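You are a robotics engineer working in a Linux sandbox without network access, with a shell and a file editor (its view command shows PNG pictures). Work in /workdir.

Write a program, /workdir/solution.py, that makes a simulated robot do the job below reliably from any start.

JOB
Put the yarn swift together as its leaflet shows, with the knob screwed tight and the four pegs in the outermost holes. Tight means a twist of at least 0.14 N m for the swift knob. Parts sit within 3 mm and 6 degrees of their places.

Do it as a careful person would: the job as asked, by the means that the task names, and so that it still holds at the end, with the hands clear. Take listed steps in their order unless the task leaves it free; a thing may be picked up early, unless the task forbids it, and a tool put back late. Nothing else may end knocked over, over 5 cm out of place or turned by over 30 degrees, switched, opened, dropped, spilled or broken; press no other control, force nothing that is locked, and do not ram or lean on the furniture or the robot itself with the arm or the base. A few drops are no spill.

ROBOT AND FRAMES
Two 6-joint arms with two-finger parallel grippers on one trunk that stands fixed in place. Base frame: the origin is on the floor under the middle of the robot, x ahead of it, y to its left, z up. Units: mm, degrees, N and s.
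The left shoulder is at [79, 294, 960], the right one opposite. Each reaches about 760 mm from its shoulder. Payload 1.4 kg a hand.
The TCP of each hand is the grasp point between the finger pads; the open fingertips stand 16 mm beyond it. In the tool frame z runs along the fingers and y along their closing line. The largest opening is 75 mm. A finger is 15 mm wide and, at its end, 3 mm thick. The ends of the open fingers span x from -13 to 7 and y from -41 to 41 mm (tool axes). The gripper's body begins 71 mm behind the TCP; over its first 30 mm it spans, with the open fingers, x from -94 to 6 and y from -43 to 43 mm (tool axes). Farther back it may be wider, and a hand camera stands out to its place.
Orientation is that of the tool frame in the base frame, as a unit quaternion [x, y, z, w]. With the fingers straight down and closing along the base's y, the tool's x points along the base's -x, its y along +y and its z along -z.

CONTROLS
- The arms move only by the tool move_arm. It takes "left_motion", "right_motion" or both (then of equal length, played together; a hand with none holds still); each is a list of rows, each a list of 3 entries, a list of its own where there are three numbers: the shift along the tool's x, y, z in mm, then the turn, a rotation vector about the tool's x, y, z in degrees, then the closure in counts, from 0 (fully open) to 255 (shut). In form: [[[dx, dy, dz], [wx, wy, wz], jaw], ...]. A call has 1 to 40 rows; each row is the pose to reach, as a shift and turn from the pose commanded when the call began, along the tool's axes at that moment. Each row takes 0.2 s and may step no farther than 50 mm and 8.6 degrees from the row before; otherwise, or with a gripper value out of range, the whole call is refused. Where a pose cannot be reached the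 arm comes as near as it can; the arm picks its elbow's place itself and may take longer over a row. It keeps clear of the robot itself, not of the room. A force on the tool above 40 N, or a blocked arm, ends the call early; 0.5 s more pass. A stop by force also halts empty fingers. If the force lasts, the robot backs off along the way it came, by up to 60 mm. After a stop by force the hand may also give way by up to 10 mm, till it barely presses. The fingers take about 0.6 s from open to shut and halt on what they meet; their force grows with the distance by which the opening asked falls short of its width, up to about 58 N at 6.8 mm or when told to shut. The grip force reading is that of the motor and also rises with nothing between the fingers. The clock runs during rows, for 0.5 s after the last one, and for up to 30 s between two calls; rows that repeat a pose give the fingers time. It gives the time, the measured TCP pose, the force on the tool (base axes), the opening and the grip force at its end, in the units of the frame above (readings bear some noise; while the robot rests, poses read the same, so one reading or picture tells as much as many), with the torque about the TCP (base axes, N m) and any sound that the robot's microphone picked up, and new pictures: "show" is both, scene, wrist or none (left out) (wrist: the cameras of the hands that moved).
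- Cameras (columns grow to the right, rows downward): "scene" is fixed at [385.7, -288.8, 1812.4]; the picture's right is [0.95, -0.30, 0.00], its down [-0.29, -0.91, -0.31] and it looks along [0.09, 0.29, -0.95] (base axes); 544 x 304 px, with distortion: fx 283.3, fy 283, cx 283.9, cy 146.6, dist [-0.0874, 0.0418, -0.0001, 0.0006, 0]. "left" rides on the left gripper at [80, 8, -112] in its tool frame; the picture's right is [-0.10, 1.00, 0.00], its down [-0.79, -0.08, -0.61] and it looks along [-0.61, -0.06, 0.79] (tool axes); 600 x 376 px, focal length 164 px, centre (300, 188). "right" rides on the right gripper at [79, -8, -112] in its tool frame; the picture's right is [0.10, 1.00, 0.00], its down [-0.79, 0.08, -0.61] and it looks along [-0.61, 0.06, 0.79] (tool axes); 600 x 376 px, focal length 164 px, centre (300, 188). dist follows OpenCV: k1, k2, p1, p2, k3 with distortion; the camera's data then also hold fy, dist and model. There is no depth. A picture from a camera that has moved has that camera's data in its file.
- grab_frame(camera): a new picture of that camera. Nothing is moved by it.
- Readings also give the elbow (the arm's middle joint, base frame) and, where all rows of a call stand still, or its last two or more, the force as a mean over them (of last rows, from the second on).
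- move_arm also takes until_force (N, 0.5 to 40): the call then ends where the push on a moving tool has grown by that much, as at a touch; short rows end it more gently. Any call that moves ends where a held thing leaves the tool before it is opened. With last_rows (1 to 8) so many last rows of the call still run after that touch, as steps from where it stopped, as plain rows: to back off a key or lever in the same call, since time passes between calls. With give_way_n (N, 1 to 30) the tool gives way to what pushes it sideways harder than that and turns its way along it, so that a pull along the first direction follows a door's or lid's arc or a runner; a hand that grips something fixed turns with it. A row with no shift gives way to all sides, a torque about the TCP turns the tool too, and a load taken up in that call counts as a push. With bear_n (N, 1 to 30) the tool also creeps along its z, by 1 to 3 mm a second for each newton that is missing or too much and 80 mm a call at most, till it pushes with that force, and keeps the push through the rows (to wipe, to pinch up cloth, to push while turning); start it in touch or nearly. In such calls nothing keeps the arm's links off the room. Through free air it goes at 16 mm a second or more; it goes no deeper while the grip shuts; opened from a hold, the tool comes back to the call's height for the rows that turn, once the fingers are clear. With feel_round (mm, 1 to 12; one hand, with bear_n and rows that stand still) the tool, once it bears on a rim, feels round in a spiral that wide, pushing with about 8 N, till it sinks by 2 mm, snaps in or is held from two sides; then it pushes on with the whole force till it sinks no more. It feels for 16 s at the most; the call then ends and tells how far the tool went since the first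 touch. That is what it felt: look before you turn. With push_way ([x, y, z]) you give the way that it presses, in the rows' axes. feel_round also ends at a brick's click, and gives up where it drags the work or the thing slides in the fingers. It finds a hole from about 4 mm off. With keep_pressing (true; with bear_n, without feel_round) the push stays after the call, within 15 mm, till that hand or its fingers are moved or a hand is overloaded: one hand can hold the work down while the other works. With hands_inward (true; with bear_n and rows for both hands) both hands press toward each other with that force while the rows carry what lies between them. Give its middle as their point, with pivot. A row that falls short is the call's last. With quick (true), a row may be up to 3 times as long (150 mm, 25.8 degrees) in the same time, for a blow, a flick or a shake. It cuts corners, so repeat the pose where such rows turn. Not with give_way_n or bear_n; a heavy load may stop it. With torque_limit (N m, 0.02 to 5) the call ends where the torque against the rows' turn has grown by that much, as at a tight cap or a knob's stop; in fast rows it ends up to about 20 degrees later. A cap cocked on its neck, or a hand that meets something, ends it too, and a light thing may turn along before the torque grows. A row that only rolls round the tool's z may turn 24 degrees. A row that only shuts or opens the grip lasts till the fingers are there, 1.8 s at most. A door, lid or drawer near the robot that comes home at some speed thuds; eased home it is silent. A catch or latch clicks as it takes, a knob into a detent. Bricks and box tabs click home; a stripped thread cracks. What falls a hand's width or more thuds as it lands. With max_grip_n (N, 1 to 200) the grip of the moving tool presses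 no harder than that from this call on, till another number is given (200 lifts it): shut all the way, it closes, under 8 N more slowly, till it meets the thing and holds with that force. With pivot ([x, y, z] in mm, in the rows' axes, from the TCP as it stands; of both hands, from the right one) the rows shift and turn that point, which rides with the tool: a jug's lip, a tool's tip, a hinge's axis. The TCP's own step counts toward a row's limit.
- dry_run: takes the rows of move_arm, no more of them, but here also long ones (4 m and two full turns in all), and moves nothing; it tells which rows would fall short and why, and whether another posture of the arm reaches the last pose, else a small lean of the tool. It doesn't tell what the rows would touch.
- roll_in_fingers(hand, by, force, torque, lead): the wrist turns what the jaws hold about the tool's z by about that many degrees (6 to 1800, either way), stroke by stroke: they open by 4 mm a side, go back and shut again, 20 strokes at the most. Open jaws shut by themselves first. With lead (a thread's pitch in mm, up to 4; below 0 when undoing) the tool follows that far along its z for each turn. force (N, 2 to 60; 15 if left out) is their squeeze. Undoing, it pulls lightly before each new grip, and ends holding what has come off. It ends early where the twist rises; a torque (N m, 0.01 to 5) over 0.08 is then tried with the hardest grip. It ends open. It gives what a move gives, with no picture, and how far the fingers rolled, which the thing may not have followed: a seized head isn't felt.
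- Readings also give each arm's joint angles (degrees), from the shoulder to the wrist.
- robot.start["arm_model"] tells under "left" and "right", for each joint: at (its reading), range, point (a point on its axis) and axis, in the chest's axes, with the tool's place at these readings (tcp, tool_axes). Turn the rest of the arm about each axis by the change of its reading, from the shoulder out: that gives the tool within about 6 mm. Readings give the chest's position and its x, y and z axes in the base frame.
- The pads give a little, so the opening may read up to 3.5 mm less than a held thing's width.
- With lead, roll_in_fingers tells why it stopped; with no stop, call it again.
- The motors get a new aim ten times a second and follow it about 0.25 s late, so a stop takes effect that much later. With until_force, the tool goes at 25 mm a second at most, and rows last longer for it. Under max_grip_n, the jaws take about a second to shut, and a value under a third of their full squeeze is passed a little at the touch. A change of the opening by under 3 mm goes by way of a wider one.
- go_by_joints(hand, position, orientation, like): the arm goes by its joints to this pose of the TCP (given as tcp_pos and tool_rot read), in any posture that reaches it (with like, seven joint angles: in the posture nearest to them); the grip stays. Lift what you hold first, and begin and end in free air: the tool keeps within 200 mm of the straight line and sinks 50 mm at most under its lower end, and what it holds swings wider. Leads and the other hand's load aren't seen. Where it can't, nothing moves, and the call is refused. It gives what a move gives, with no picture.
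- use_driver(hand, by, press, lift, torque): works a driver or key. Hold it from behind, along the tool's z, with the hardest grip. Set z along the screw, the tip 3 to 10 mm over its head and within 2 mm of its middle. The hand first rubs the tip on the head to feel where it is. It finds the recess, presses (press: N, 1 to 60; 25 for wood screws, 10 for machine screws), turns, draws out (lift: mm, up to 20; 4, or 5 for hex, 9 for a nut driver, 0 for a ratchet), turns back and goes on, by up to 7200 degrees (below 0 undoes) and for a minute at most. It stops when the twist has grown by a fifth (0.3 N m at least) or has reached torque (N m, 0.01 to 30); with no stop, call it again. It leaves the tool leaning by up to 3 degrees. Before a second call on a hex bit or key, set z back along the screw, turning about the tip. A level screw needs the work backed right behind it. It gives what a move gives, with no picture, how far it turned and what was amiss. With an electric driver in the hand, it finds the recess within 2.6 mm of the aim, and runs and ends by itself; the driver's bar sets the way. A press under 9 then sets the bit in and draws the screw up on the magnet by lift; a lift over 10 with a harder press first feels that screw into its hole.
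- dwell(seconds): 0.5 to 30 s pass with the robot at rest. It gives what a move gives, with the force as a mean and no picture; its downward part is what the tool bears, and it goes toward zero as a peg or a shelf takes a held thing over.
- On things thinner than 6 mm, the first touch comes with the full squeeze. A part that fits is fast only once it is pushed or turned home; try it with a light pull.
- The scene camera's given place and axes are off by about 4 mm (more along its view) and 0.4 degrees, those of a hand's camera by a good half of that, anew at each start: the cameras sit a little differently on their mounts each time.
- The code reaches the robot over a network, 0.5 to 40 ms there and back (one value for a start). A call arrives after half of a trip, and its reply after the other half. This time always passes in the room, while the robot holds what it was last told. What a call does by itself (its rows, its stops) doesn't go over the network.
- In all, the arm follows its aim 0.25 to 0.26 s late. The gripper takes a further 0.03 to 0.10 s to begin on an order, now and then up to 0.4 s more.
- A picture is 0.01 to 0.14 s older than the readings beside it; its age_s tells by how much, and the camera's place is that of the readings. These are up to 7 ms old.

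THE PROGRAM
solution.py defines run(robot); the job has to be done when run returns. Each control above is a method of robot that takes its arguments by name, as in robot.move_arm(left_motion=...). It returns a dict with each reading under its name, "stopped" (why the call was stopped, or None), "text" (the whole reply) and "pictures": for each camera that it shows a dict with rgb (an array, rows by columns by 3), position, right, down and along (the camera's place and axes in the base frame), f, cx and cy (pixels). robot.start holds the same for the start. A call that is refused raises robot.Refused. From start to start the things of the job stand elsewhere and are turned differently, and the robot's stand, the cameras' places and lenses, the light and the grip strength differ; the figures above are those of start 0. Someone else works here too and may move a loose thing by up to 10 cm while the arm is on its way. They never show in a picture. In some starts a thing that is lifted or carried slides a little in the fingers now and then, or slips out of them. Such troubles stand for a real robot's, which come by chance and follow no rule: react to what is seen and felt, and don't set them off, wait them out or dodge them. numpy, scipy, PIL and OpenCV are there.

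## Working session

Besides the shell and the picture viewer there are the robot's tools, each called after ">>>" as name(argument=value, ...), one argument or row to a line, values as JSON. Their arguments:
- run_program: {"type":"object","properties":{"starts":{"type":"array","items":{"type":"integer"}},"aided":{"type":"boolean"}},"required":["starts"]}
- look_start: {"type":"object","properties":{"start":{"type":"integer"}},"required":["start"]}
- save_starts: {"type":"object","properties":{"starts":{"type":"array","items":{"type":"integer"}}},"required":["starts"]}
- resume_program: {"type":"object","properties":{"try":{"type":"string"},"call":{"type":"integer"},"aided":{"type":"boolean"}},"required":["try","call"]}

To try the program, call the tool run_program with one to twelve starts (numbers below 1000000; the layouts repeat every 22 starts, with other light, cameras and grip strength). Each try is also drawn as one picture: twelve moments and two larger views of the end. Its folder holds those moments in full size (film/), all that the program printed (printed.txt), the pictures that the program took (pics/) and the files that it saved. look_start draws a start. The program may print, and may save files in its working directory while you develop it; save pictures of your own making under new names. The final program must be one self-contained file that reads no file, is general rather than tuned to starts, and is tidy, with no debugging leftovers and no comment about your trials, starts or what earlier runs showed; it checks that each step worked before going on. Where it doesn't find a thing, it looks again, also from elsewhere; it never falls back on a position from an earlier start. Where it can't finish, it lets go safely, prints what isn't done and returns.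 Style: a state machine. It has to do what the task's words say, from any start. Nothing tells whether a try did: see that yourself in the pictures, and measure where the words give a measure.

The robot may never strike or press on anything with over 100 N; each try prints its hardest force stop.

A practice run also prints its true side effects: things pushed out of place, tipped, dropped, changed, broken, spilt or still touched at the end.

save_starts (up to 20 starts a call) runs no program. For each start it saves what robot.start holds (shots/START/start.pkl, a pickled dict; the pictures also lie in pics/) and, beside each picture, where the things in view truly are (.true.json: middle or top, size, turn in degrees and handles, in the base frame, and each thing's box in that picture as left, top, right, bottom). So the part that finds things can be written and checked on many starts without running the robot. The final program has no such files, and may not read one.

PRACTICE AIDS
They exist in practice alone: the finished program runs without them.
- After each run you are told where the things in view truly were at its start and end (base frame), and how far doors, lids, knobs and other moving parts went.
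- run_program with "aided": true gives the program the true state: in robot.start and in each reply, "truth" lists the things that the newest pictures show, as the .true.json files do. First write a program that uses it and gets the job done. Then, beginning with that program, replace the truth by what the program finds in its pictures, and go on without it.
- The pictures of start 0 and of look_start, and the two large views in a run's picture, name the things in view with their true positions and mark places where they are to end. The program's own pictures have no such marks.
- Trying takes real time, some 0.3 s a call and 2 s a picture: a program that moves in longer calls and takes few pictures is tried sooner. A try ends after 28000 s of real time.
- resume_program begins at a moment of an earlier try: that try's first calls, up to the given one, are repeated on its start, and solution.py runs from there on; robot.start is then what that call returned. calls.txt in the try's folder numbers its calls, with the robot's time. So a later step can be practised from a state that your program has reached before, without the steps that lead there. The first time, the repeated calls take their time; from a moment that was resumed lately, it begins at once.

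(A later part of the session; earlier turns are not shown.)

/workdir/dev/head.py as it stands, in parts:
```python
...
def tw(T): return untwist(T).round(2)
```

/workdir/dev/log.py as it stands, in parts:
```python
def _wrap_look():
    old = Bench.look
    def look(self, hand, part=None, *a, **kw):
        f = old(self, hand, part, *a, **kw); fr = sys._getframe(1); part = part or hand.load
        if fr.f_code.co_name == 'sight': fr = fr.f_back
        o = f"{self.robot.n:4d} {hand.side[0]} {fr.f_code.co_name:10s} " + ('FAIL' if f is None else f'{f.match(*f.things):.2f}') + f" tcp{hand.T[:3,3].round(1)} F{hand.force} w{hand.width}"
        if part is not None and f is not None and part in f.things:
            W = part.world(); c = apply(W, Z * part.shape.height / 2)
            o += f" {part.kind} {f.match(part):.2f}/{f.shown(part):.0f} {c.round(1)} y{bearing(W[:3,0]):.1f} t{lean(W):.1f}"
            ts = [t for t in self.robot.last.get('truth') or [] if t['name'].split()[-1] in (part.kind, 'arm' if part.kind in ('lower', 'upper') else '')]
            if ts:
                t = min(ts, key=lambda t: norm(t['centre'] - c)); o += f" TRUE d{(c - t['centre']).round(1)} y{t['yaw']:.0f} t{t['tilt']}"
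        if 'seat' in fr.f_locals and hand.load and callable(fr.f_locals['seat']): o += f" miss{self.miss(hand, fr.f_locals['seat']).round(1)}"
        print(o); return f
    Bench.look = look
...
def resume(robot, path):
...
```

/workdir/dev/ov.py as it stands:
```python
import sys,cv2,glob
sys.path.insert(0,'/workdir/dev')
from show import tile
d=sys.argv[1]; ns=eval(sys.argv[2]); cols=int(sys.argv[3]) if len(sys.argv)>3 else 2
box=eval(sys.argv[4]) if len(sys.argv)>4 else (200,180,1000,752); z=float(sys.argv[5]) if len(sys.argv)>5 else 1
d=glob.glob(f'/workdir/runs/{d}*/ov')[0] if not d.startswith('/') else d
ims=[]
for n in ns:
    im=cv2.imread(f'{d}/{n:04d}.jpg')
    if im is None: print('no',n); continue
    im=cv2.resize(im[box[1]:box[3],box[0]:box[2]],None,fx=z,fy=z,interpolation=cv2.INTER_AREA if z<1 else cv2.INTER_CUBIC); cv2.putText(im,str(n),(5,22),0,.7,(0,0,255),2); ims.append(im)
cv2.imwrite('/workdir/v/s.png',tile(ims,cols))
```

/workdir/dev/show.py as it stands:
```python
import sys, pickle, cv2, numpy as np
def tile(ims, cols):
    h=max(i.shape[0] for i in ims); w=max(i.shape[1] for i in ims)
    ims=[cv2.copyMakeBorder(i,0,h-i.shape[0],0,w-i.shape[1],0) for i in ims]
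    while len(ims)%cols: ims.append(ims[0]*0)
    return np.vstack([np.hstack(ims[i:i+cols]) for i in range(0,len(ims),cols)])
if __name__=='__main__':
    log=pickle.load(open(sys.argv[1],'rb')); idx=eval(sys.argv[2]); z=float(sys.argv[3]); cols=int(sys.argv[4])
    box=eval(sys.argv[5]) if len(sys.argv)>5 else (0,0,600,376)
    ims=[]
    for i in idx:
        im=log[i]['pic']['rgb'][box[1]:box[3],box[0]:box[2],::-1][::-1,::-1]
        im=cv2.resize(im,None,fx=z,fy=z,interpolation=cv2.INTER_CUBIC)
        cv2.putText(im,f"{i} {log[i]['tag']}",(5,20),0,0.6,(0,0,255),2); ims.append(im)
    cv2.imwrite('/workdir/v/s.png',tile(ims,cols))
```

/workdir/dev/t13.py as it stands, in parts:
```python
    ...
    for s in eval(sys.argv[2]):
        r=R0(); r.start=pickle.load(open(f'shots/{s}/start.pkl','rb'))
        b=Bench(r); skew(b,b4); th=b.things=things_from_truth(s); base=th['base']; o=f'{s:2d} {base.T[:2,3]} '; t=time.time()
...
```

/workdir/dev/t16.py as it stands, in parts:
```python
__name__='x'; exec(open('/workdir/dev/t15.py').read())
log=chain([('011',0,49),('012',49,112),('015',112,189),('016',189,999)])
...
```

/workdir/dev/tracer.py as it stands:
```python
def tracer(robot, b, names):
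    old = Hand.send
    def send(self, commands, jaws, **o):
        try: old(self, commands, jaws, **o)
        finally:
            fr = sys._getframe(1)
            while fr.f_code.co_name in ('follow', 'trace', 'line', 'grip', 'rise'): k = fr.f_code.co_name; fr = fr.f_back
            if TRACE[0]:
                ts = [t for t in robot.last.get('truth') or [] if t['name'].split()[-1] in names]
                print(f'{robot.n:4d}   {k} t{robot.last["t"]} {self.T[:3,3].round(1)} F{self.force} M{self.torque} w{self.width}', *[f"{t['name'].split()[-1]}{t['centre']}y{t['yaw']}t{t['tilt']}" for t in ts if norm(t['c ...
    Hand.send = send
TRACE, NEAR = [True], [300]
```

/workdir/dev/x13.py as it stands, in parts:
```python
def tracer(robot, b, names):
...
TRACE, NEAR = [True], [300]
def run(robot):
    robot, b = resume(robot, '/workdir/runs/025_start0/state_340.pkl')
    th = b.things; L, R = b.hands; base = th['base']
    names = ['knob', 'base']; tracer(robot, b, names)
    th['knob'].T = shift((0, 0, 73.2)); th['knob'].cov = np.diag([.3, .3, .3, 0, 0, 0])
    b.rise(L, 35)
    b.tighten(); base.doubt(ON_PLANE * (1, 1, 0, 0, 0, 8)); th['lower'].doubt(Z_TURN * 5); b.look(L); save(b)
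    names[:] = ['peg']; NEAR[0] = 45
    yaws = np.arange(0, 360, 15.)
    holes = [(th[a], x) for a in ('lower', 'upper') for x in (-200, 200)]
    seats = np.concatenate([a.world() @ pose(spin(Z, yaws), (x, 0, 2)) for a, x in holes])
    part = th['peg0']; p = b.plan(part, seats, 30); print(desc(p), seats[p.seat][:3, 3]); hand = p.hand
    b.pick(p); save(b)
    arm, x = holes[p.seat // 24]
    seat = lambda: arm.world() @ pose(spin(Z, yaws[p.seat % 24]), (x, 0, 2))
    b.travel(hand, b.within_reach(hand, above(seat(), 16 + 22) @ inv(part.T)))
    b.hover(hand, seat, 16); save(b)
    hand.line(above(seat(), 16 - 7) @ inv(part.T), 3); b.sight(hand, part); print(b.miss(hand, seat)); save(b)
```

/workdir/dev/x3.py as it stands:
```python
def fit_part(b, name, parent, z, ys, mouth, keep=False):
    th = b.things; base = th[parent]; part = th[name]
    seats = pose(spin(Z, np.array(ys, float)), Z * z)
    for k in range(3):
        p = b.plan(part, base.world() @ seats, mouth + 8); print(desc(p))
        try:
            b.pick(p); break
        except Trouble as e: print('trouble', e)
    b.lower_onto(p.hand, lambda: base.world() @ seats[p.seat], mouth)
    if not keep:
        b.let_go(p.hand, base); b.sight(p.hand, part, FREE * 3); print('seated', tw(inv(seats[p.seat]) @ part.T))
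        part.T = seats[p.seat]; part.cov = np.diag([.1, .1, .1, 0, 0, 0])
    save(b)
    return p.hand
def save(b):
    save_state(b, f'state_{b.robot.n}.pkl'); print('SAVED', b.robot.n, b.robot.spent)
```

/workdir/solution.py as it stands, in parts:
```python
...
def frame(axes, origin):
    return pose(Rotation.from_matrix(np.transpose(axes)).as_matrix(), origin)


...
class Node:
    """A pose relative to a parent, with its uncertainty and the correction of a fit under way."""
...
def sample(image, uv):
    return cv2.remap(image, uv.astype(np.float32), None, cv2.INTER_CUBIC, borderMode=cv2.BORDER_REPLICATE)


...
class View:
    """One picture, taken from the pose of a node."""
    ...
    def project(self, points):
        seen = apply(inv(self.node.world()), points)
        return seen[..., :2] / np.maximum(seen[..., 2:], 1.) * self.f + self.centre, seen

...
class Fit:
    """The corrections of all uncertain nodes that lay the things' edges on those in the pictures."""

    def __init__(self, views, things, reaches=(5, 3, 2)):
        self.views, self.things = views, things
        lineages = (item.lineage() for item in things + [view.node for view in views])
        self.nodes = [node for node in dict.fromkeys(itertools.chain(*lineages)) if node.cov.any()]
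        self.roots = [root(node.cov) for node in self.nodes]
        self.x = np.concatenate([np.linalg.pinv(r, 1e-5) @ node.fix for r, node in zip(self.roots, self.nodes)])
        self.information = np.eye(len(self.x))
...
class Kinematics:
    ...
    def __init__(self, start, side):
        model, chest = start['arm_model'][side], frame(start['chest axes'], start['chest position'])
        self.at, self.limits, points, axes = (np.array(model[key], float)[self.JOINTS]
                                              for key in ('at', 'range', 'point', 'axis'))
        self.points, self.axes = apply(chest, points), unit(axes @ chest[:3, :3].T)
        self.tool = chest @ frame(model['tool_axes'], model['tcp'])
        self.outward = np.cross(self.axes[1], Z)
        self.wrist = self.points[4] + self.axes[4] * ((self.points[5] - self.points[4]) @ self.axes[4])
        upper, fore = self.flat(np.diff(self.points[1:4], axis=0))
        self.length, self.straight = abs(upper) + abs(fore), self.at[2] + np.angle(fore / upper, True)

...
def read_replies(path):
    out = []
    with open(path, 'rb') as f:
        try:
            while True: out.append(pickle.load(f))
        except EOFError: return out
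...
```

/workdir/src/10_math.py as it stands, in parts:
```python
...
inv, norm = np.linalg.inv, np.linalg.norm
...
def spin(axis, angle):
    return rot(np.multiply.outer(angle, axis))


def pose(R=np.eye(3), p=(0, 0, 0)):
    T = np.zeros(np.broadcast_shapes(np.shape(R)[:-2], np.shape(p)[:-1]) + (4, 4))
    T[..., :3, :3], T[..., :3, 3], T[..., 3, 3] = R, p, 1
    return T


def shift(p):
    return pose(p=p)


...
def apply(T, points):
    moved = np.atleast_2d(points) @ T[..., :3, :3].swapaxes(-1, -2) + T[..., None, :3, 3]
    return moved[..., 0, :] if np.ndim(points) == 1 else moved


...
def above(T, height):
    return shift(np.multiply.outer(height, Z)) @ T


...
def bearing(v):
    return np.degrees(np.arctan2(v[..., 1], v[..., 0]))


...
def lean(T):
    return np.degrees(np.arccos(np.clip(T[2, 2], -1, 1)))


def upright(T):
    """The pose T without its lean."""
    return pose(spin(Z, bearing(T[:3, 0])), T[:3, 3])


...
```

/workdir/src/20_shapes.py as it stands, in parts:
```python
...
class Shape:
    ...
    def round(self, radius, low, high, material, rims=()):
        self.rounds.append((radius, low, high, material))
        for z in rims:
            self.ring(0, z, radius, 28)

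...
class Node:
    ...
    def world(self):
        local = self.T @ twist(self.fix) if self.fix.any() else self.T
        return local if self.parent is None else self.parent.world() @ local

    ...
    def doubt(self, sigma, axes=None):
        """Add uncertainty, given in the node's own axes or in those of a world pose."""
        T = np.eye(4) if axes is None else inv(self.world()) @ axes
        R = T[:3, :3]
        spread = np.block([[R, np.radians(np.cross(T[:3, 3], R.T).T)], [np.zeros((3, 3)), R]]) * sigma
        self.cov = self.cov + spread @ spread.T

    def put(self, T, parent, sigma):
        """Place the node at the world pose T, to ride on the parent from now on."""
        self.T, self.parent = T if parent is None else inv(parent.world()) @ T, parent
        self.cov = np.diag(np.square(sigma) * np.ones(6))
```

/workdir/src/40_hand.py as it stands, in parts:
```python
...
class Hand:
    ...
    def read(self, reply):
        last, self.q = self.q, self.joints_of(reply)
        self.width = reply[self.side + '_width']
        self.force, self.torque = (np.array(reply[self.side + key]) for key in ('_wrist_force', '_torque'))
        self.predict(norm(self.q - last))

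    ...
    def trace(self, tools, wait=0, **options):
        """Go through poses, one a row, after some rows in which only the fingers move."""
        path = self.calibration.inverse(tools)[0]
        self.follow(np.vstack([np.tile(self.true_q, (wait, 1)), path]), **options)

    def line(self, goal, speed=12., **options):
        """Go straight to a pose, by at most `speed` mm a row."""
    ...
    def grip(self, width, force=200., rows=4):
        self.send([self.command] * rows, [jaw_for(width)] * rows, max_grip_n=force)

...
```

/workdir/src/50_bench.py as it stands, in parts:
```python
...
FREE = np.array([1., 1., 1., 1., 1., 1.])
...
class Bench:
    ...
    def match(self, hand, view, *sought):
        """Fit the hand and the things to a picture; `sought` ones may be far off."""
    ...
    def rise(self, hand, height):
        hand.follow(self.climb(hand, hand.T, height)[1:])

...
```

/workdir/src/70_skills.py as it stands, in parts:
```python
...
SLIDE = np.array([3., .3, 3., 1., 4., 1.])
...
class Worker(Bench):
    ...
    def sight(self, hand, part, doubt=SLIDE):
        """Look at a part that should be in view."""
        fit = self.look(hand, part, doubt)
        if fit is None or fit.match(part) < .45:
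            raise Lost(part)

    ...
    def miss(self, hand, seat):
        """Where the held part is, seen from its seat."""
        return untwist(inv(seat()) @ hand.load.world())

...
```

```bash
cd /workdir; tail -42 runs/028_start0/printed.txt | cut -c1-220
```

```text
 341   rise t625.9 [469.2  18.9 880.5] F[-3.   3.  -1.1] M[-0.02 -0.03 -0.08] w45.6 knob[465.0, 21.0, 832.0]y129.0t0 base[465.0, 21.0, 790.0]y-48.0t0 
 342   follow t628.6 [468.8  20.  877. ] F[ 3.4 -4.5  0.8] M[0.03 0.04 0.04] w45.6 knob[465.0, 21.0, 832.0]y129.0t0 base[465.0, 21.0, 790.0]y-48.0t0 
 343 l tighten    0.78 tcp[467.7  18.6 875.8] F[ 3.4 -4.5  0.8] w45.6 knob 0.83/25 [470.6  22.8 832.4] y-46.4 t0.0 TRUE d[5.6 1.8 0.4] y129 t0
 344   line t631.6 [471.8  19.6 849.9] F[ 0.6 -1.1  0.5] M[0.03 0.01 0.01] w45.6 knob[465.0, 21.0, 832.0]y129.0t0 base[465.0, 21.0, 790.0]y-48.0t0 
 345   grip t633.7 [470.4  22.7 848.8] F[-2.1  0.5  1.2] M[0.02 0.02 0.03] w30.4 knob[465.0, 21.0, 832.0]y130.0t0 base[465.0, 21.0, 790.0]y-48.0t0 
 346   trace t635.8 [468.3  21.5 848.8] F[0.  1.  5.2] M[-0.06  0.07  0.03] w30.4 knob[465.0, 21.0, 832.0]y85.0t0 base[465.0, 21.0, 790.0]y-48.0t0 
 347   trace t638.0 [467.6  22.4 848.5] F[ 4.  -0.8  5.7] M[0.   0.14 0.1 ] w30.4 knob[465.0, 20.0, 832.0]y41.0t0 base[465.0, 20.0, 790.0]y-48.0t0 
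 348   trace t639.9 [468.1  24.7 847.1] F[-4.2  2.9  3.8] M[-0.03 -0.04  0.2 ] w31.2 knob[465.0, 21.0, 832.0]y19.0t0 base[465.0, 21.0, 790.0]y-48.0t0 
 349   trace t642.6 [467.5  22.9 840.4] F[ 3.  -3.2 -1.2] M[ 0.01 -0.03 -0.05] w46.4 knob[465.0, 21.0, 832.0]y19.0t0 base[465.0, 21.0, 790.0]y-48.0t0 
 350 l tighten    0.73 tcp[466.8  21.1 839.4] F[ 3.  -3.2 -1.2] w46.4 knob 0.91/31 [469.4  22.3 832.2] y-45.7 t0.0 TRUE d[4.4 1.3 0.2] y19 t0
 351   line t644.1 [467.6  21.9 840.9] F[-0.7  0.8 -0.7] M[ 0.02 -0.03 -0.03] w46.4 knob[465.0, 21.0, 832.0]y19.0t0 base[465.0, 21.0, 790.0]y-48.0t0 
 352   grip t646.3 [468.2  21.9 843.8] F[-0.2 -0.6  0.5] M[-0.02 -0.03 -0.07] w30.8 knob[465.0, 20.0, 832.0]y19.0t0 base[465.0, 20.0, 790.0]y-48.0t0 
 353   trace t647.8 [468.3  21.8 843.2] F[ 2.7 -2.1  3.6] M[0.01 0.03 0.38] w31.2 knob[465.0, 21.0, 832.0]y15.0t0 base[465.0, 21.0, 790.0]y-52.0t0 
 354   trace t649.1 [470.   23.3 845. ] F[ 1.6 -0.5 -1.3] M[0.01 0.02 0.04] w46.0 knob[465.0, 21.0, 832.0]y15.0t0 base[465.0, 21.0, 790.0]y-52.0t0 
 355   rise t650.6 [468.8  23.  875.9] F[-0.5  0.8 -1.5] M[-0.05  0.    0.01] w46.0 knob[465.0, 21.0, 832.0]y15.0t0 base[465.0, 21.0, 790.0]y-52.0t0 
 356 l run        0.72 tcp[468.7  23.1 875.6] F[-0.5  0.8 -1.5] w46.0
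SAVED 356 {'move_arm': 57.48416757583618, 'grab_frame': 3.738351821899414}
peg l c 0.2 off  -1 pitch 35 roll  0 seat63 [ 317.81 -108.74  794.25]
 357   follow t654.8 [471.3 203.3 926.3] F[-0.2 -0.1 -1.2] M[ 0.    0.01 -0.03] w34.2 
 358 l pick       0.81 tcp[467.8 201.8 928.8] F[-0.2 -0.1 -1.2] w34.2 peg 0.85/38 [471.9 203.4 816. ] y-90.0 t0.5 TRUE d[-0.1  0.4 -0. ] y-93 t0
 359   line t657.1 [473.2 205.9 903.4] F[-0.2 -0.2  1.5] M[0.04 0.01 0.01] w31.2 
 360 l pick       0.79 tcp[472.5 205.4 903.9] F[-0.2 -0.2  1.5] w31.2 peg 0.87/36 [471.9 203.4 816. ] y-90.0 t0.5 TRUE d[-0.1  0.4 -0. ] y-93 t0
 361   line t660.7 [472.6 204.9 843.4] F[-1.7  0.1  2. ] M[ 0.05  0.05 -0.02] w29.3 peg[472.0, 203.0, 816.0]y-93.0t0 
 362 l pick       0.83 tcp[472.5 204.8 844.2] F[-1.7  0.1  2. ] w29.3 peg 0.86/47 [472.  203.4 816. ] y-90.0 t0.5 TRUE d[-0.   0.4 -0. ] y-93 t0
 363   line t662.0 [471.6 204.8 842.4] F[0.4 0.7 0.6] M[0.06 0.02 0.  ] w29.3 peg[472.0, 203.0, 816.0]y-93.0t0 
 364 l pick       0.83 tcp[471.5 204.8 842.2] F[0.4 0.7 0.6] w29.3 peg 0.82/48 [471.9 203.4 816. ] y-90.0 t0.5 TRUE d[-0.1  0.4 -0. ] y-93 t0
 365   grip t664.2 [471.2 204.6 841.7] F[ 1.4 -0.3  1.6] M[ 0.02  0.08 -0.01] w13.7 peg[472.0, 203.0, 816.0]y-92.0t0 
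 366 l pick       0.83 tcp[471.  204.6 841.7] F[ 1.4 -0.3  1.6] w13.7 peg 1.00/26 [472.  203.5 816. ] y-90.0 t0.5 TRUE d[-0.   0.5 -0. ] y-92 t0
 367   rise t665.7 [470.3 204.4 867.7] F[ 0.3  0.2 -1.7] M[-0.01 -0.04 -0.04] w13.7 peg[471.0, 203.0, 842.0]y-92.0t0 
SAVED 367 {'move_arm': 83.5525050163269, 'grab_frame': 8.971843242645264}
 368   follow t670.7 [ 317.3 -104.4  919.7] F[-2.   2.1  0.4] M[ 0.06  0.05 -0.03] w13.7 peg[312.0, -105.0, 893.0]y-98.0t1 
 369 l hover      0.80 tcp[ 317.2 -105.4  919.9] F[-2.   2.1  0.4] w13.7 peg 1.00/31 [ 317.6 -106.   894.3] y-95.2 t1.0 TRUE d[ 5.6 -1.   1.3] y-98 t1 miss[-5.  -0.4 36.7  0.   0.8 -1. ]
 370   line t672.7 [ 316.4 -108.8  907.5] F[-0.1  0.3  0.3] M[ 0.04  0.02 -0.01] w13.7 peg[311.0, -109.0, 881.0]y-97.0t1 
 371 l hover      0.82 tcp[ 316.5 -109.1  907.6] F[-0.1  0.3  0.3] w13.7 peg 1.00/31 [ 317.1 -110.   882. ] y-94.4 t0.4 TRUE d[ 6.1 -1.   1. ] y-97 t1 miss[ 0.  -0.2 24.1  0.3  0.2 -0.3]
SAVED 371 {'move_arm': 97.08837008476257, 'grab_frame': 11.015904426574707}
 372   line t675.4 [ 316.2 -109.3  894.2] F[ 0.  -0.2  1. ] M[ 0.07 -0.02 -0.04] w13.7 peg[312.0, -109.0, 868.0]y-97.0t1 
 373 l run        0.82 tcp[ 316.6 -109.   894.4] F[ 0.  -0.2  1. ] w13.7 peg 0.95/29 [ 317.1 -109.9  868.7] y-94.1 t0.7 TRUE d[ 5.1 -0.9  0.7] y-97 t1 miss[-0.2  0.1 10.7  0.1  0.5  0.2]
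[-0.19  0.11 10.7   0.05  0.5   0.16]
SAVED 373 {'move_arm': 102.90544652938843, 'grab_frame': 11.927906036376953}
```

```bash
cd /workdir; python3 - <<'E'
s=open('dev/x13.py').read()
open('dev/tracer.py','w').write(s[:s.index('def run(robot)')])
E
cat > dev/x14.py <<'E'
def run(robot):
    robot, b = resume(robot, '/workdir/runs/028_start0/state_373.pkl')
    th = b.things; L, R = b.hands; base = th['base']; hand = L; part = th['peg0']
    names = ['peg', 'knob']; NEAR[0] = 215; tracer(robot, b, names)
    arm, x = th['upper'], -200; yaw = 15 * 15
    seat = lambda: arm.world() @ pose(spin(Z, yaw), (x, 0, 2))
    print(b.miss(hand, seat))
    hand.line(above(seat(), -1) @ inv(part.T), 3); b.sight(hand, part)
    for F in (0, 2.5, 5):
        if F: hand.line(above(seat(), 0) @ inv(part.T), 3, push=-F * Z); b.sight(hand, part)
        hand.line(above(seat(), 7) @ inv(part.T), 3); b.sight(hand, part)
    hand.line(above(seat(), 0) @ inv(part.T), 3, push=-2 * Z)
    hand.line(above(seat(), 0) @ inv(part.T), 3)
    hand.grip(26); part.put(part.world(), arm, FREE * 1.5); hand.load = None
    b.sight(hand, part, FREE * 2); print(tw(inv(seat()) @ part.world()))
    b.rise(hand, 70); b.sight(hand, part, FREE * 2); print(tw(inv(seat()) @ part.world())); save(b)
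E
dev/mk dev/head.py dev/log.py dev/x3.py dev/tracer.py dev/x14.py
```

```text
(no output)
```

>>> resume_program(
  try="028_start0",
  call=373,
  aided=true,
)

```text
start 0: the program ran to its end; ended at 698 s after 18 calls; force stops 0; side effects: none; picture: runs/029_start0/film.png
truly, at the start (base frame, mm): cross foot middle [373.0, -214.0, 759.0], turned 83.0 degrees; nylon spacer middle [526.0, -386.0, 757.0], turned -2.0 degrees; wooden washer middle [543.0, -237.0, 755.0], turned 76.0 degrees; swift arm middle [587.0, 53.0, 758.0], turned -90.0 degrees; swift arm middle [648.0, -7.0, 758.0], turned -90.0 degrees; skein peg middle [472.0, 353.0, 816.0], turned -90.0 degrees; skein peg middle [472.0, 303.0, 816.0], turned -90.0 degrees; skein peg middle [472.0, 253.0, 816.0], turned -90.0 degrees; skein peg middle [472.0, 203.0, 816.0], turned -90.0 degrees; swift knob middle [565.0, -291.0, 759.0], turned -40.0 degrees; swift base middle [472.0, 23.0, 790.0], turned -45.0 degrees; blue parts board middle [522.0, 23.0, 754.0], turned -90.0 degrees
truly, at the end (base frame, mm): cross foot middle [465.0, 21.0, 759.0], turned 39.0 degrees; nylon spacer middle [465.0, 21.0, 780.0], turned 96.0 degrees; wooden washer middle [465.0, 21.0, 815.0], turned 124.0 degrees; swift arm middle [465.0, 21.0, 800.0], turned -58.0 degrees; swift arm middle [465.0, 21.0, 800.0], turned 33.0 degrees; skein peg middle [472.0, 353.0, 816.0], turned -90.0 degrees; skein peg middle [472.0, 303.0, 816.0], turned -90.0 degrees; skein peg middle [472.0, 253.0, 816.0], turned -90.0 degrees; skein peg middle [298.0, -88.0, 856.0], turned -104.0 degrees; swift knob middle [465.0, 21.0, 832.0], turned 16.0 degrees; swift base middle [465.0, 21.0, 790.0],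 turned -51.0 degrees; blue parts board middle [522.0, 23.0, 754.0], turned -90.0 degrees
p[ 317.4 -107.7  888.8] F[ 1.7 -2.3 -0.8] w13.7 peg 0.96/27 [ 317.8 -108.7  862.9] y-94.1 t0.6 TRUE d[ 6.8 -0.7  0.9] y-97 t0 miss[-0.9  0.3  4.7 -0.1  0.3 -0. ]
 378   line t681.3 [ 313.3 -102.4  879.9] F[ 0.4 -0.3 -0.1] M[ 0.01 -0.05 -0.01] w13.7 peg[307.0, -103.0, 853.0]y-97.0t1 knob[465.0, 21.0, 832.0]y15.0t0 
 379 l run        0.71 tcp[ 313.3 -102.4  880.3] F[ 0.4 -0.3 -0.1] w13.7 peg 1.00/23 [ 313.5 -103.3  854.5] y-94.2 t1.3 TRUE d[ 6.5 -0.3  1.5] y-97 t1 miss[ 0.8  0.6 -2.8 -1.   0.5  2.2]
 380   line t683.9 [ 311.9 -101.3  890.3] F[ 0.7 -1.9 -0.8] M[-0.03 -0.05  0.04] w13.7 peg[306.0, -102.0, 863.0]y-99.0t0 knob[465.0, 21.0, 832.0]y15.0t0 
 381 l run        0.80 tcp[ 311.8 -101.   890.2] F[ 0.7 -1.9 -0.8] w13.7 peg 0.96/27 [ 312.3 -102.1  864.4] y-96.3 t0.4 TRUE d[ 6.3 -0.1  1.4] y-99 t0 miss[-1.4 -1.1  6.9 -0.1  0.1 -0.4]
 382   line t685.8 [305.5 -92.1 869.4] F[0.1 0.4 2.1] M[0.1 0.  0. ] w13.7 peg[300.0, -92.0, 843.0]y-99.0t3 knob[464.0, 21.0, 832.0]y15.0t1 
 383 l run        0.59 tcp[303.  -89.8 875. ] F[0.1 0.4 2.1] w13.7 peg 1.00/23 [302.4 -90.3 849.3] y-96.7 t3.3 TRUE d[2.4 1.7 6.3] y-99 t3 miss[ 4.2  2.5 -7.7 -3.1  1.1  5.8]
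 384   line t691.2 [296.9 -84.4 889.7] F[ 1.4 -2.5 -0.4] M[0.02 0.   0.04] w13.7 peg[295.0, -87.0, 858.0]y-104.0t2 knob[465.0, 21.0, 832.0]y16.0t0 
 385 l run        0.77 tcp[297.4 -84.5 887.3] F[ 1.4 -2.5 -0.4] w13.7 peg 1.00/30 [298.1 -85.7 861.8] y-102.0 t0.5 TRUE d[3.1 1.3 3.8] y-104 t2 miss[-1.8 -1.2  3.6  0.8  0.3 -0.7]
 386   line t692.9 [297.3 -82.9 876.3] F[-2.2  0.6 -0.3] M[ 0.01 -0.01  0.01] w13.7 peg[294.0, -85.0, 846.0]y-104.0t2 knob[465.0, 21.0, 832.0]y16.0t0 
 387   line t694.8 [300.1 -85.6 883.6] F[ 0.7 -0.6 -1.4] M[ 0.04  0.05 -0.02] w13.7 peg[297.0, -89.0, 854.0]y-104.0t1 knob[465.0, 21.0, 832.0]y16.0t0 
 388   grip t696.3 [300.  -86.6 884.7] F[-0.2 -0.5 -1.7] M[ 0.01  0.   -0.05] w25.8 peg[298.0, -88.0, 856.0]y-104.0t0 knob[465.0, 21.0, 832.0]y16.0t0 
 389 l run        0.78 tcp[299.8 -87.1 883.4] F[-0.2 -0.5 -1.7] w25.8 peg 0.90/57 [300.4 -86.4 859.7] y-101.5 t0.7 TRUE d[2.4 1.6 3.7] y-104 t0
[-0.48  0.55  0.16  0.16  0.12  0.19]
 390   rise t698.4 [300.2 -86.2 954.4] F[ 0.5  0.5 -1.2] M[-0.03  0.01 -0.03] w25.8 peg[298.0, -88.0, 856.0]y-104.0t0 
 391 l run        0.84 tcp[300.1 -85.6 954.2] F[ 0.5  0.5 -1.2] w25.8 peg 0.98/44 [300.5 -86.5 859.9] y-101.6 t0.7 TRUE d[2.5 1.5 3.9] y-104 t0
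[-0.65  0.56  0.19  0.11  0.33  0.19]
SAVED 391 {'move_arm': 75.80242967605591, 'grab_frame': 7.7133729457855225}
```

```bash
cd /workdir; head -8 runs/029_start0/printed.txt | cut -c1-260; python3 dev/ov.py 029 "[375,377,383,385,389,391]" 3 "(250,150,950,752)" 0.8; ls runs/029_start0 runs/029_start0/film
```

```text
[-0.19  0.11 10.7   0.05  0.5   0.16]
 374   line t677.5 [ 316.8 -108.5  881.7] F[ 0.1 -0.4  2. ] M[ 0.08 -0.04 -0.01] w13.7 peg[311.0, -109.0, 855.0]y-97.0t1 knob[465.0, 21.0, 832.0]y15.0t0 
 375 l run        0.77 tcp[ 316.8 -108.5  881.7] F[ 0.1 -0.4  2. ] w13.7 peg 1.00/24 [ 317.2 -109.3  855.9] y-94.1 t0.8 TRUE d[ 6.2 -0.3  0.9] y-97 t1 miss[-0.2  0.5 -1.9 -0.3  0.6  0.3]
 376   line t679.6 [ 317.8 -107.   889.3] F[ 1.7 -2.3 -0.8] M[-0.01 -0.05  0.03] w13.7 peg[311.0, -108.0, 862.0]y-97.0t0 knob[465.0, 21.0, 832.0]y15.0t0 
 377 l run        0.77 tcp[ 317.4 -107.7  888.8] F[ 1.7 -2.3 -0.8] w13.7 peg 0.96/27 [ 317.8 -108.7  862.9] y-94.1 t0.6 TRUE d[ 6.8 -0.7  0.9] y-97 t0 miss[-0.9  0.3  4.7 -0.1  0.3 -0. ]
 378   line t681.3 [ 313.3 -102.4  879.9] F[ 0.4 -0.3 -0.1] M[ 0.01 -0.05 -0.01] w13.7 peg[307.0, -103.0, 853.0]y-97.0t1 knob[465.0, 21.0, 832.0]y15.0t0 
 379 l run        0.71 tcp[ 313.3 -102.4  880.3] F[ 0.4 -0.3 -0.1] w13.7 peg 1.00/23 [ 313.5 -103.3  854.5] y-94.2 t1.3 TRUE d[ 6.5 -0.3  1.5] y-97 t1 miss[ 0.8  0.6 -2.8 -1.   0.5  2.2]
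 380   line t683.9 [ 311.9 -101.3  890.3] F[ 0.7 -1.9 -0.8] M[-0.03 -0.05  0.04] w13.7 peg[306.0, -102.0, 863.0]y-99.0t0 knob[465.0, 21.0, 832.0]y15.0t0 
runs/029_start0:
calls.txt
film
film.png
ov
pics
printed.txt
replies.pkl
solution.py
state_391.pkl

runs/029_start0/film:
00_624s.png
01_624s.png
02_661s.png
03_661s.png
04_661s.png
05_661s.png
06_696s.png
07_696s.png
08_696s.png
09_696s.png
10_698s.png
11_698s.png
```

View /workdir/runs/029_start0/film.png

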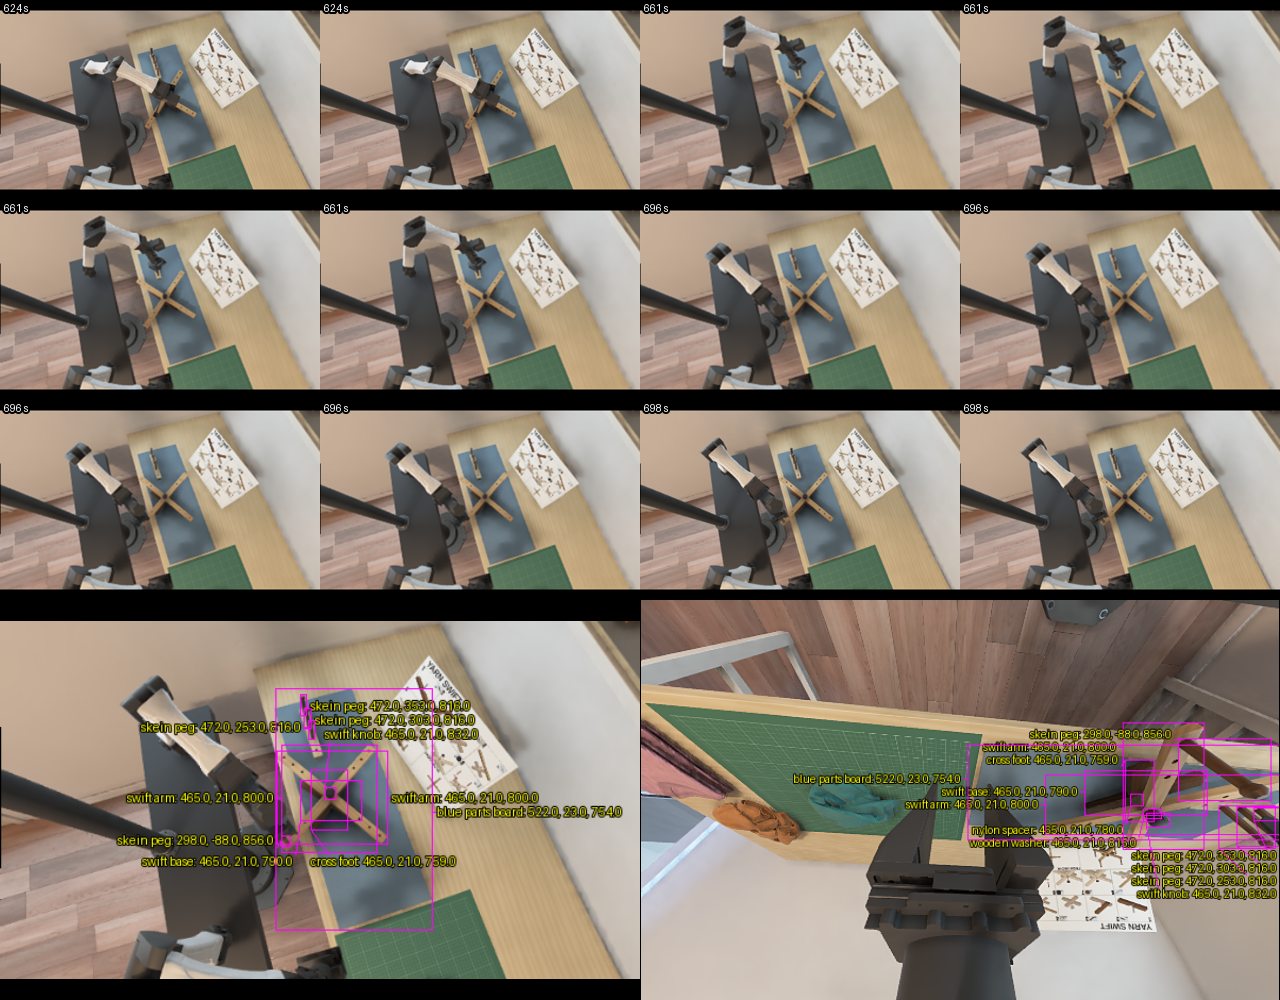

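```bash
cd /workdir; python3 - <<'E'
exec(open('/workdir/solution.py').read())
for n,name,kw,r in read_replies('runs/029_start0/replies.pkl'):
    if name=='grab_frame' or n in(374,376,382,384,386,387):
        print(n,name,[(t['name'].split()[-1],t['centre'],t['yaw'],t['tilt']) for t in r.get('truth') or [] if t['name'].split()[-1] in('arm','washer','base') or t['name'].endswith('peg') and t['centre'][0]<400])
print(r['truth'][:2])
E
python3 dev/ov.py 029 "[375,377,381,385,389,391]" 3 "(300,250,900,700)" 1
```

```text
374 move_arm [('washer', [465.0, 21.0, 815.0], 132.0, 0), ('arm', [465.0, 21.0, 800.0], -51.0, 0), ('arm', [465.0, 20.0, 800.0], 40.0, 180), ('peg', [311.0, -109.0, 855.0], -97.0, 1), ('base', [465.0, 21.0, 790.0], -52.0, 0)]
375 grab_frame [('washer', [465.0, 21.0, 815.0], 132.0, 0), ('arm', [465.0, 21.0, 800.0], -51.0, 0), ('arm', [465.0, 20.0, 800.0], 40.0, 180), ('peg', [311.0, -109.0, 855.0], -97.0, 1), ('base', [465.0, 21.0, 790.0], -52.0, 0)]
376 move_arm [('washer', [465.0, 21.0, 815.0], 132.0, 0), ('arm', [465.0, 21.0, 800.0], -51.0, 0), ('arm', [465.0, 20.0, 800.0], 40.0, 180), ('peg', [311.0, -108.0, 862.0], -97.0, 0), ('base', [465.0, 21.0, 790.0], -52.0, 0)]
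377 grab_frame [('washer', [465.0, 21.0, 815.0], 132.0, 0), ('arm', [465.0, 21.0, 800.0], -51.0, 0), ('arm', [465.0, 20.0, 800.0], 40.0, 180), ('peg', [311.0, -108.0, 862.0], -97.0, 0), ('base', [465.0, 21.0, 790.0], -52.0, 0)]
379 grab_frame [('washer', [465.0, 21.0, 815.0], 130.0, 1), ('arm', [465.0, 20.0, 800.0], -51.0, 0), ('arm', [465.0, 20.0, 800.0], 38.0, 179), ('peg', [307.0, -103.0, 853.0], -97.0, 1), ('base', [465.0, 21.0, 790.0], -52.0, 0)]
381 grab_frame [('washer', [465.0, 21.0, 815.0], 129.0, 0), ('arm', [465.0, 20.0, 800.0], -52.0, 0), ('arm', [465.0, 21.0, 800.0], 38.0, 180), ('peg', [306.0, -102.0, 863.0], -99.0, 0), ('base', [465.0, 21.0, 790.0], -52.0, 0)]
382 move_arm [('washer', [464.0, 20.0, 816.0], 125.0, 2), ('arm', [465.0, 20.0, 800.0], -56.0, 0), ('arm', [465.0, 20.0, 801.0], 34.0, 176), ('peg', [300.0, -92.0, 843.0], -99.0, 3), ('base', [465.0, 21.0, 790.0], -51.0, 0)]
383 grab_frame [('washer', [464.0, 20.0, 816.0], 125.0, 2), ('arm', [465.0, 20.0, 800.0], -56.0, 0), ('arm', [465.0, 20.0, 801.0], 34.0, 176), ('peg', [300.0, -92.0, 843.0], -99.0, 3), ('base', [465.0, 21.0, 790.0], -51.0, 0)]
384 move_arm [('washer', [465.0, 21.0, 815.0], 124.0, 0), ('arm', [466.0, 21.0, 800.0], -57.0, 0), ('arm', [466.0, 21.0, 800.0], 32.0, 180), ('peg', [295.0, -87.0, 858.0], -104.0, 2), ('base', [465.0, 21.0, 790.0], -51.0, 0)]
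385 grab_frame [('washer', [465.0, 21.0, 815.0], 124.0, 0), ('arm', [466.0, 21.0, 800.0], -57.0, 0), ('arm', [466.0, 21.0, 800.0], 32.0, 180), ('peg', [295.0, -87.0, 858.0], -104.0, 2), ('base', [465.0, 21.0, 790.0], -51.0, 0)]
386 move_arm [('washer', [465.0, 20.0, 816.0], 123.0, 2), ('arm', [465.0, 20.0, 800.0], -59.0, 0), ('arm', [465.0, 20.0, 801.0], 31.0, 177), ('peg', [294.0, -85.0, 846.0], -104.0, 2), ('base', [465.0, 21.0, 790.0], -51.0, 0)]
387 move_arm [('washer', [465.0, 21.0, 815.0], 124.0, 1), ('arm', [465.0, 21.0, 800.0], -58.0, 0), ('arm', [465.0, 21.0, 800.0], 33.0, 179), ('peg', [297.0, -89.0, 854.0], -104.0, 1), ('base', [465.0, 21.0, 790.0], -51.0, 0)]
389 grab_frame [('washer', [465.0, 21.0, 815.0], 124.0, 0), ('arm', [465.0, 21.0, 800.0], -58.0, 0), ('arm', [465.0, 21.0, 800.0], 33.0, 180), ('peg', [298.0, -88.0, 856.0], -104.0, 0), ('base', [465.0, 21.0, 790.0], -51.0, 0)]
391 grab_frame [('washer', [465.0, 21.0, 815.0], 124.0, 0), ('arm', [465.0, 21.0, 800.0], -58.0, 0), ('arm', [465.0, 21.0, 800.0], 33.0, 180), ('peg', [298.0, -88.0, 856.0], -104.0, 0), ('base', [465.0, 21.0, 790.0], -51.0, 0)]
[{'name': 'cross foot', 'centre': [465.0, 21.0, 759.0], 'size': [220.0, 36.0, 20.0], 'yaw': 39.0, 'tilt': 0, 'foot_top_z': [749.0, 769.0]}, {'name': 'nylon spacer', 'centre': [465.0, 21.0, 780.0], 'size': [36.0, 34.0, 22.0], 'yaw': 96.0, 'tilt': 0, 'foot_top_z': [769.0, 791.0]}]
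```

View /workdir/v/s.png

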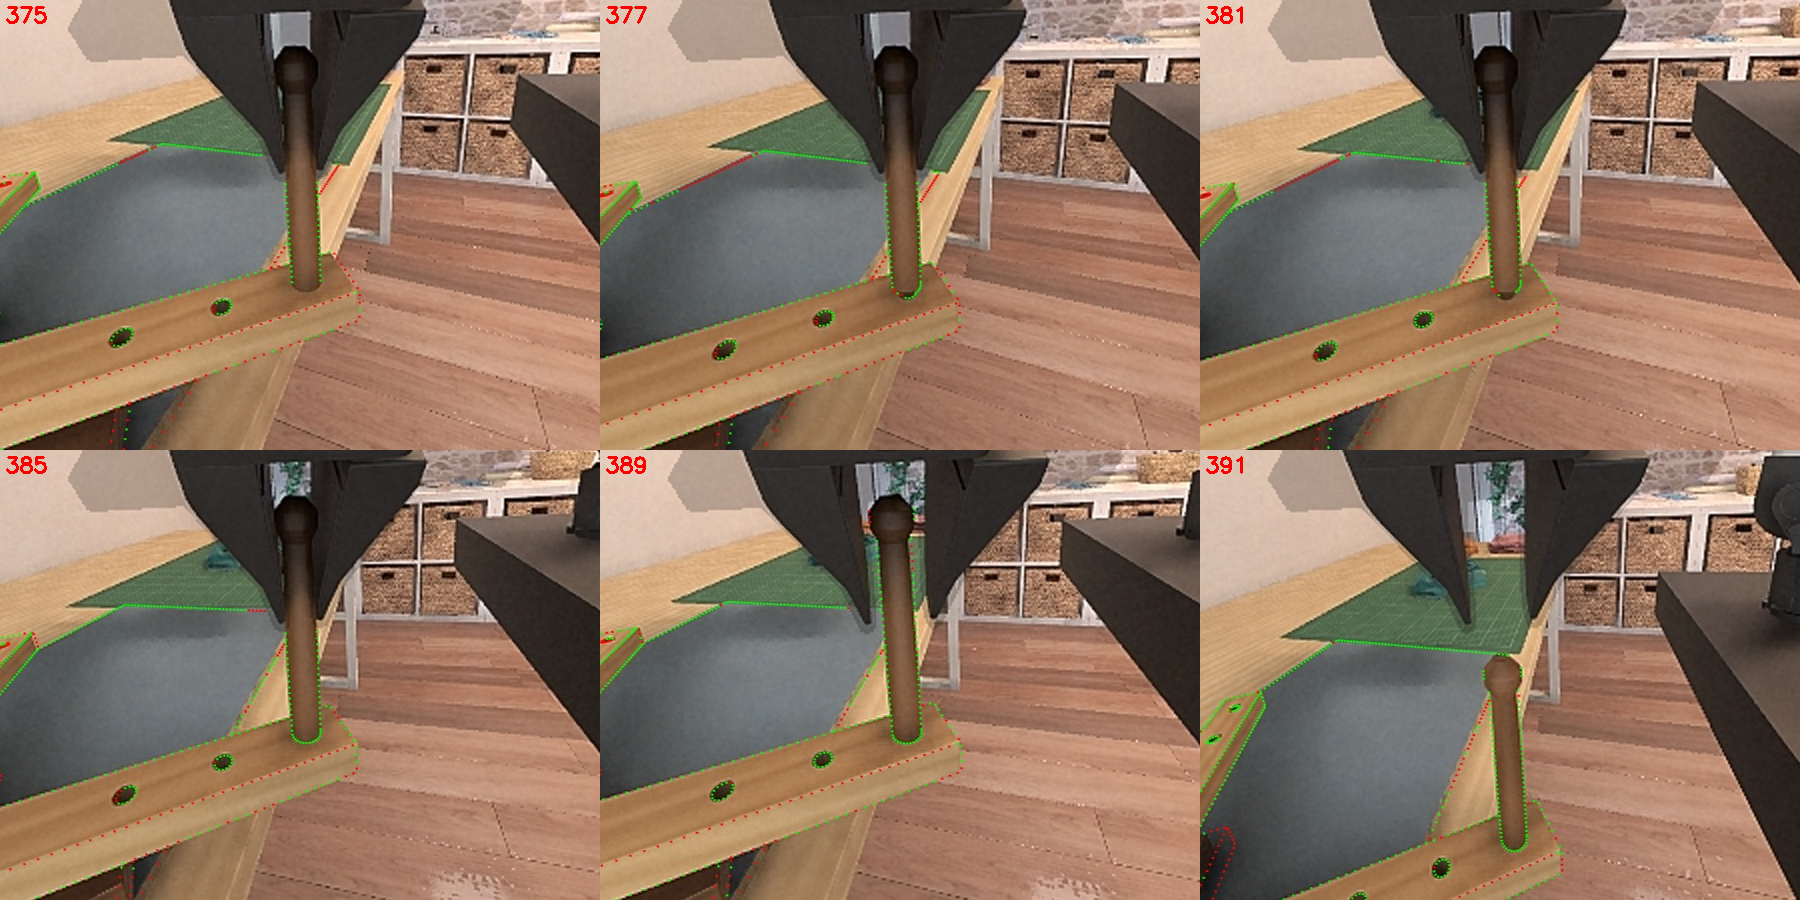

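```bash
cd /workdir; cat > dev/x15.py <<'E'
def run(robot):
    robot, b = resume(robot, '/workdir/runs/028_start0/state_373.pkl')
    th = b.things; L, R = b.hands; base = th['base']; hand = L; part = th['peg0']
    arm, x = th['upper'], -200; yaw = 15 * 15
    arm.T = upright(arm.T); th['lower'].T = upright(th['lower'].T)
    seat = lambda: arm.world() @ pose(spin(Z, yaw), (x, 0, 2))
    def rel(): return (apply(inv(arm.world()), part.world()[:3, 3]) - (x, 0, 2)).round(1)
    def check(tag):
        level, cov = arm.T, arm.cov
        arm.doubt((0, 0, 0, 0, 1, 0)); f = LOOK(b, hand, arm, (0, 0, 0, 0, 2, 0))
        t = [t for t in robot.last['truth'] if t['name'] == 'swift arm' and t['tilt'] > 90][0]
        r = rel(); print(f'{robot.n}    {tag} {f and round(f.match(arm), 2)} rel{r} lean {lean(arm.world()):.1f} true tilt {180 - t["tilt"]} yaw {t["yaw"]} est {bearing(arm.world()[:3, 0]):.1f}')
        arm.T, arm.cov = upright(arm.T), cov
        return r[2] < 12.5
    for off in ((1.6, 0), (0, 1.6), (-2.4, 0), (0, -2.4), (3.2, 0), (0, 3.2), (-1.7, -1.7), (2.5, -2.5), (0, -1), (1, 0)):
        s = lambda: arm.world() @ pose(spin(Z, yaw), (x + off[0], off[1], 2))
        b.rise(hand, 12)
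        for k in range(4):
            hand.line(above(s(), 20) @ inv(part.T), 4); LOOK(b, hand, part, SLIDE)
            if norm(b.miss(hand, s)[:2]) < .7: break
        print(robot.n, 'off', off, 'hover', k, rel())
        hand.line(above(s(), 10) @ inv(part.T), 3)
        if check('down'): continue
        sh = np.arange(1, 13) / 12
        hand.trace(shift(np.outer(3.5 * np.sin(sh * 2 * np.pi), arm.world()[:3, 0])) @ above(s(), 10) @ inv(part.T))
        if check('radial'): continue
        hand.trace(shift(spin(Z, sh * 360)[:, :, 0] * 3.5 * np.minimum(sh * 4, 1)[:, None]) @ above(s(), 10) @ inv(part.T))
        check('circle')
E
sed -i 's/^_wrap_look()/LOOK = Bench.look\n_wrap_look()/' dev/log.py
dev/mk dev/head.py dev/log.py dev/x3.py dev/tracer.py dev/x15.py
```

```text
(no output)
```

>>> resume_program(
  try="028_start0",
  call=373,
  aided=true,
)

```text
start 0: the program ran to its end; ended at 798 s after 124 calls; force stops 0; side effects: swift peg is still touched; picture: runs/030_start0/film.png
truly, at the start (base frame, mm): cross foot middle [373.0, -214.0, 759.0], turned 83.0 degrees; nylon spacer middle [526.0, -386.0, 757.0], turned -2.0 degrees; wooden washer middle [543.0, -237.0, 755.0], turned 76.0 degrees; swift arm middle [587.0, 53.0, 758.0], turned -90.0 degrees; swift arm middle [648.0, -7.0, 758.0], turned -90.0 degrees; skein peg middle [472.0, 353.0, 816.0], turned -90.0 degrees; skein peg middle [472.0, 303.0, 816.0], turned -90.0 degrees; skein peg middle [472.0, 253.0, 816.0], turned -90.0 degrees; skein peg middle [472.0, 203.0, 816.0], turned -90.0 degrees; swift knob middle [565.0, -291.0, 759.0], turned -40.0 degrees; swift base middle [472.0, 23.0, 790.0], turned -45.0 degrees; blue parts board middle [522.0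, 23.0, 754.0], turned -90.0 degrees
truly, at the end (base frame, mm): cross foot middle [465.0, 21.0, 759.0], turned 39.0 degrees; nylon spacer middle [465.0, 21.0, 780.0], turned 96.0 degrees; wooden washer middle [465.0, 21.0, 815.0], turned 128.0 degrees; swift arm middle [465.0, 21.0, 800.0], turned -54.0 degrees; swift arm middle [465.0, 21.0, 800.0], turned 36.0 degrees; skein peg middle [472.0, 353.0, 816.0], turned -90.0 degrees; skein peg middle [472.0, 303.0, 816.0], turned -90.0 degrees; skein peg middle [472.0, 253.0, 816.0], turned -90.0 degrees; skein peg middle [302.0, -95.0, 867.0], turned -102.0 degrees; swift knob middle [465.0, 21.0, 832.0], turned 15.0 degrees; swift base middle [465.0, 21.0, 790.0], turned -51.0 degrees; blue parts board middle [522.0, 23.0, 754.0], turned -90.0 degrees
378 off (1.6, 0) hover 1 [ 1.4 -0.7 21.5]
380    down 0.76 rel[ 0.9 -0.1 13.6] lean 0.2 true tilt 1 yaw 39.0 est 40.4
382    radial 0.71 rel[0.8 1.  6.8] lean 0.5 true tilt 0 yaw 39.0 est 40.3
389 off (0, 1.6) hover 2 [-0.3  1.9 20.1]
391    down 0.78 rel[-0.6  0.7 13.7] lean 0.4 true tilt 1 yaw 38.0 est 39.1
393    radial 0.75 rel[0.3 1.7 8.6] lean 0.5 true tilt 0 yaw 38.0 est 39.0
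402 off (-2.4, 0) hover 3 [-3.  -1.4 20.3]
404    down 0.78 rel[-2.9 -0.2 14.8] lean 1.0 true tilt 1 yaw 37.0 est 37.8
406    radial 0.76 rel[0.1 0.1 9.2] lean 1.0 true tilt 0 yaw 37.0 est 38.1
413 off (0, -2.4) hover 2 [ 0.3 -2.7 19.3]
415    down 0.81 rel[ 0.4 -2.8 14.8] lean 0.7 true tilt 1 yaw 36.0 est 37.2
417    radial 0.75 rel[-0.2 -2.4 14.3] lean 1.3 true tilt 2 yaw 36.0 est 36.9
419    circle 0.73 rel[ 0.5 -1.5  7.6] lean 1.2 true tilt 0 yaw 37.0 est 37.2
428 off (3.2, 0) hover 3 [ 3.7 -1.4 20.8]
430    down 0.83 rel[ 4.3 -0.2 14.7] lean 0.7 true tilt 1 yaw 36.0 est 36.6
432    radial 0.79 rel[ 2.3  1.2 15.1] lean 1.4 true tilt 2 yaw 36.0 est 36.7
434    circle 0.78 rel[ 5.4 -2.8 15.7] lean 1.4 true tilt 2 yaw 36.0 est 36.6
443 off (0, 3.2) hover 3 [ 0.6  4.2 21.6]
445    down 0.76 rel[ 0.1  3.6 14. ] lean 1.7 true tilt 3 yaw 36.0 est 36.4
447    radial 0.77 rel[-0.2  2.8 13.7] lean 1.7 true tilt 3 yaw 37.0 est 36.7
449    circle 0.76 rel[ 1.1  2.4 13.9] lean 1.8 true tilt 3 yaw 37.0 est 37.2
458 off (-1.7, -1.7) hover 3 [-2.9 -2.2 20.4]
460    down 0.79 rel[-0.6 -0.9 13.3] lean 0.4 true tilt 1 yaw 37.0 est 37.6
462    radial 0.76 rel[-0.2  0.3  7.3] lean 0.6 true tilt 0 yaw 37.0 est 37.6
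471 off (2.5, -2.5) hover 3 [ 2.9 -2.1 21.1]
473    down 0.82 rel[ 2.8 -2.2 15.5] lean 0.8 true tilt 1 yaw 37.0 est 37.2
475    radial 0.81 rel[ 2.7 -2.  15.2] lean 1.9 true tilt 2 yaw 36.0 est 37.0
477    circle 0.8 rel[ 4.2 -3.3 14.3] lean 1.2 true tilt 2 yaw 37.0 est 37.0
482 off (0, -1) hover 1 [ 0.4 -1.2 20.9]
484    down 0.79 rel[-0.2  0.4  9.6] lean 0.5 true tilt 0 yaw 37.0 est 37.1
493 off (1, 0) hover 3 [ 2.1 -0.8 20.3]
495    down 0.83 rel[ 2.2 -0.5 14.8] lean 1.1 true tilt 1 yaw 36.0 est 36.2
497    radial 0.76 rel[-0.1 -0.4  9.8] lean 0.9 true tilt 0 yaw 36.0 est 36.1
```

```bash
cd /workdir; cat > dev/f1.py <<'E'
exec(open('/workdir/solution.py').read())
sys.path.insert(0,'/workdir/dev')
from show import tile
ims=[]
for s in eval(sys.argv[1]):
    st=pickle.load(open(f'shots/{s}/start.pkl','rb')); p=st['pictures']['scene']
    v=View(p,Node(frame([p['right'],p['down'],p['along']],p['position'])))
    xs,ys=np.arange(850,250,-2.),np.arange(600,-650,-2.)
    P=np.stack([*np.meshgrid(xs,ys,indexing='ij'),np.full((len(xs),len(ys)),760.)],-1)
    im=sample(v.rgb,v.project(P.reshape(-1,3))[0].reshape(len(xs),len(ys),2)).clip(0,255).astype(np.uint8)[:,:,::-1].copy()
    cv2.putText(im,str(s),(5,22),0,.7,(0,0,255),2); ims.append(im)
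cv2.imwrite('v/s.png',tile(ims,3))
E
python3 dev/f1.py "range(0,12)"
```

```text
(no output)
```

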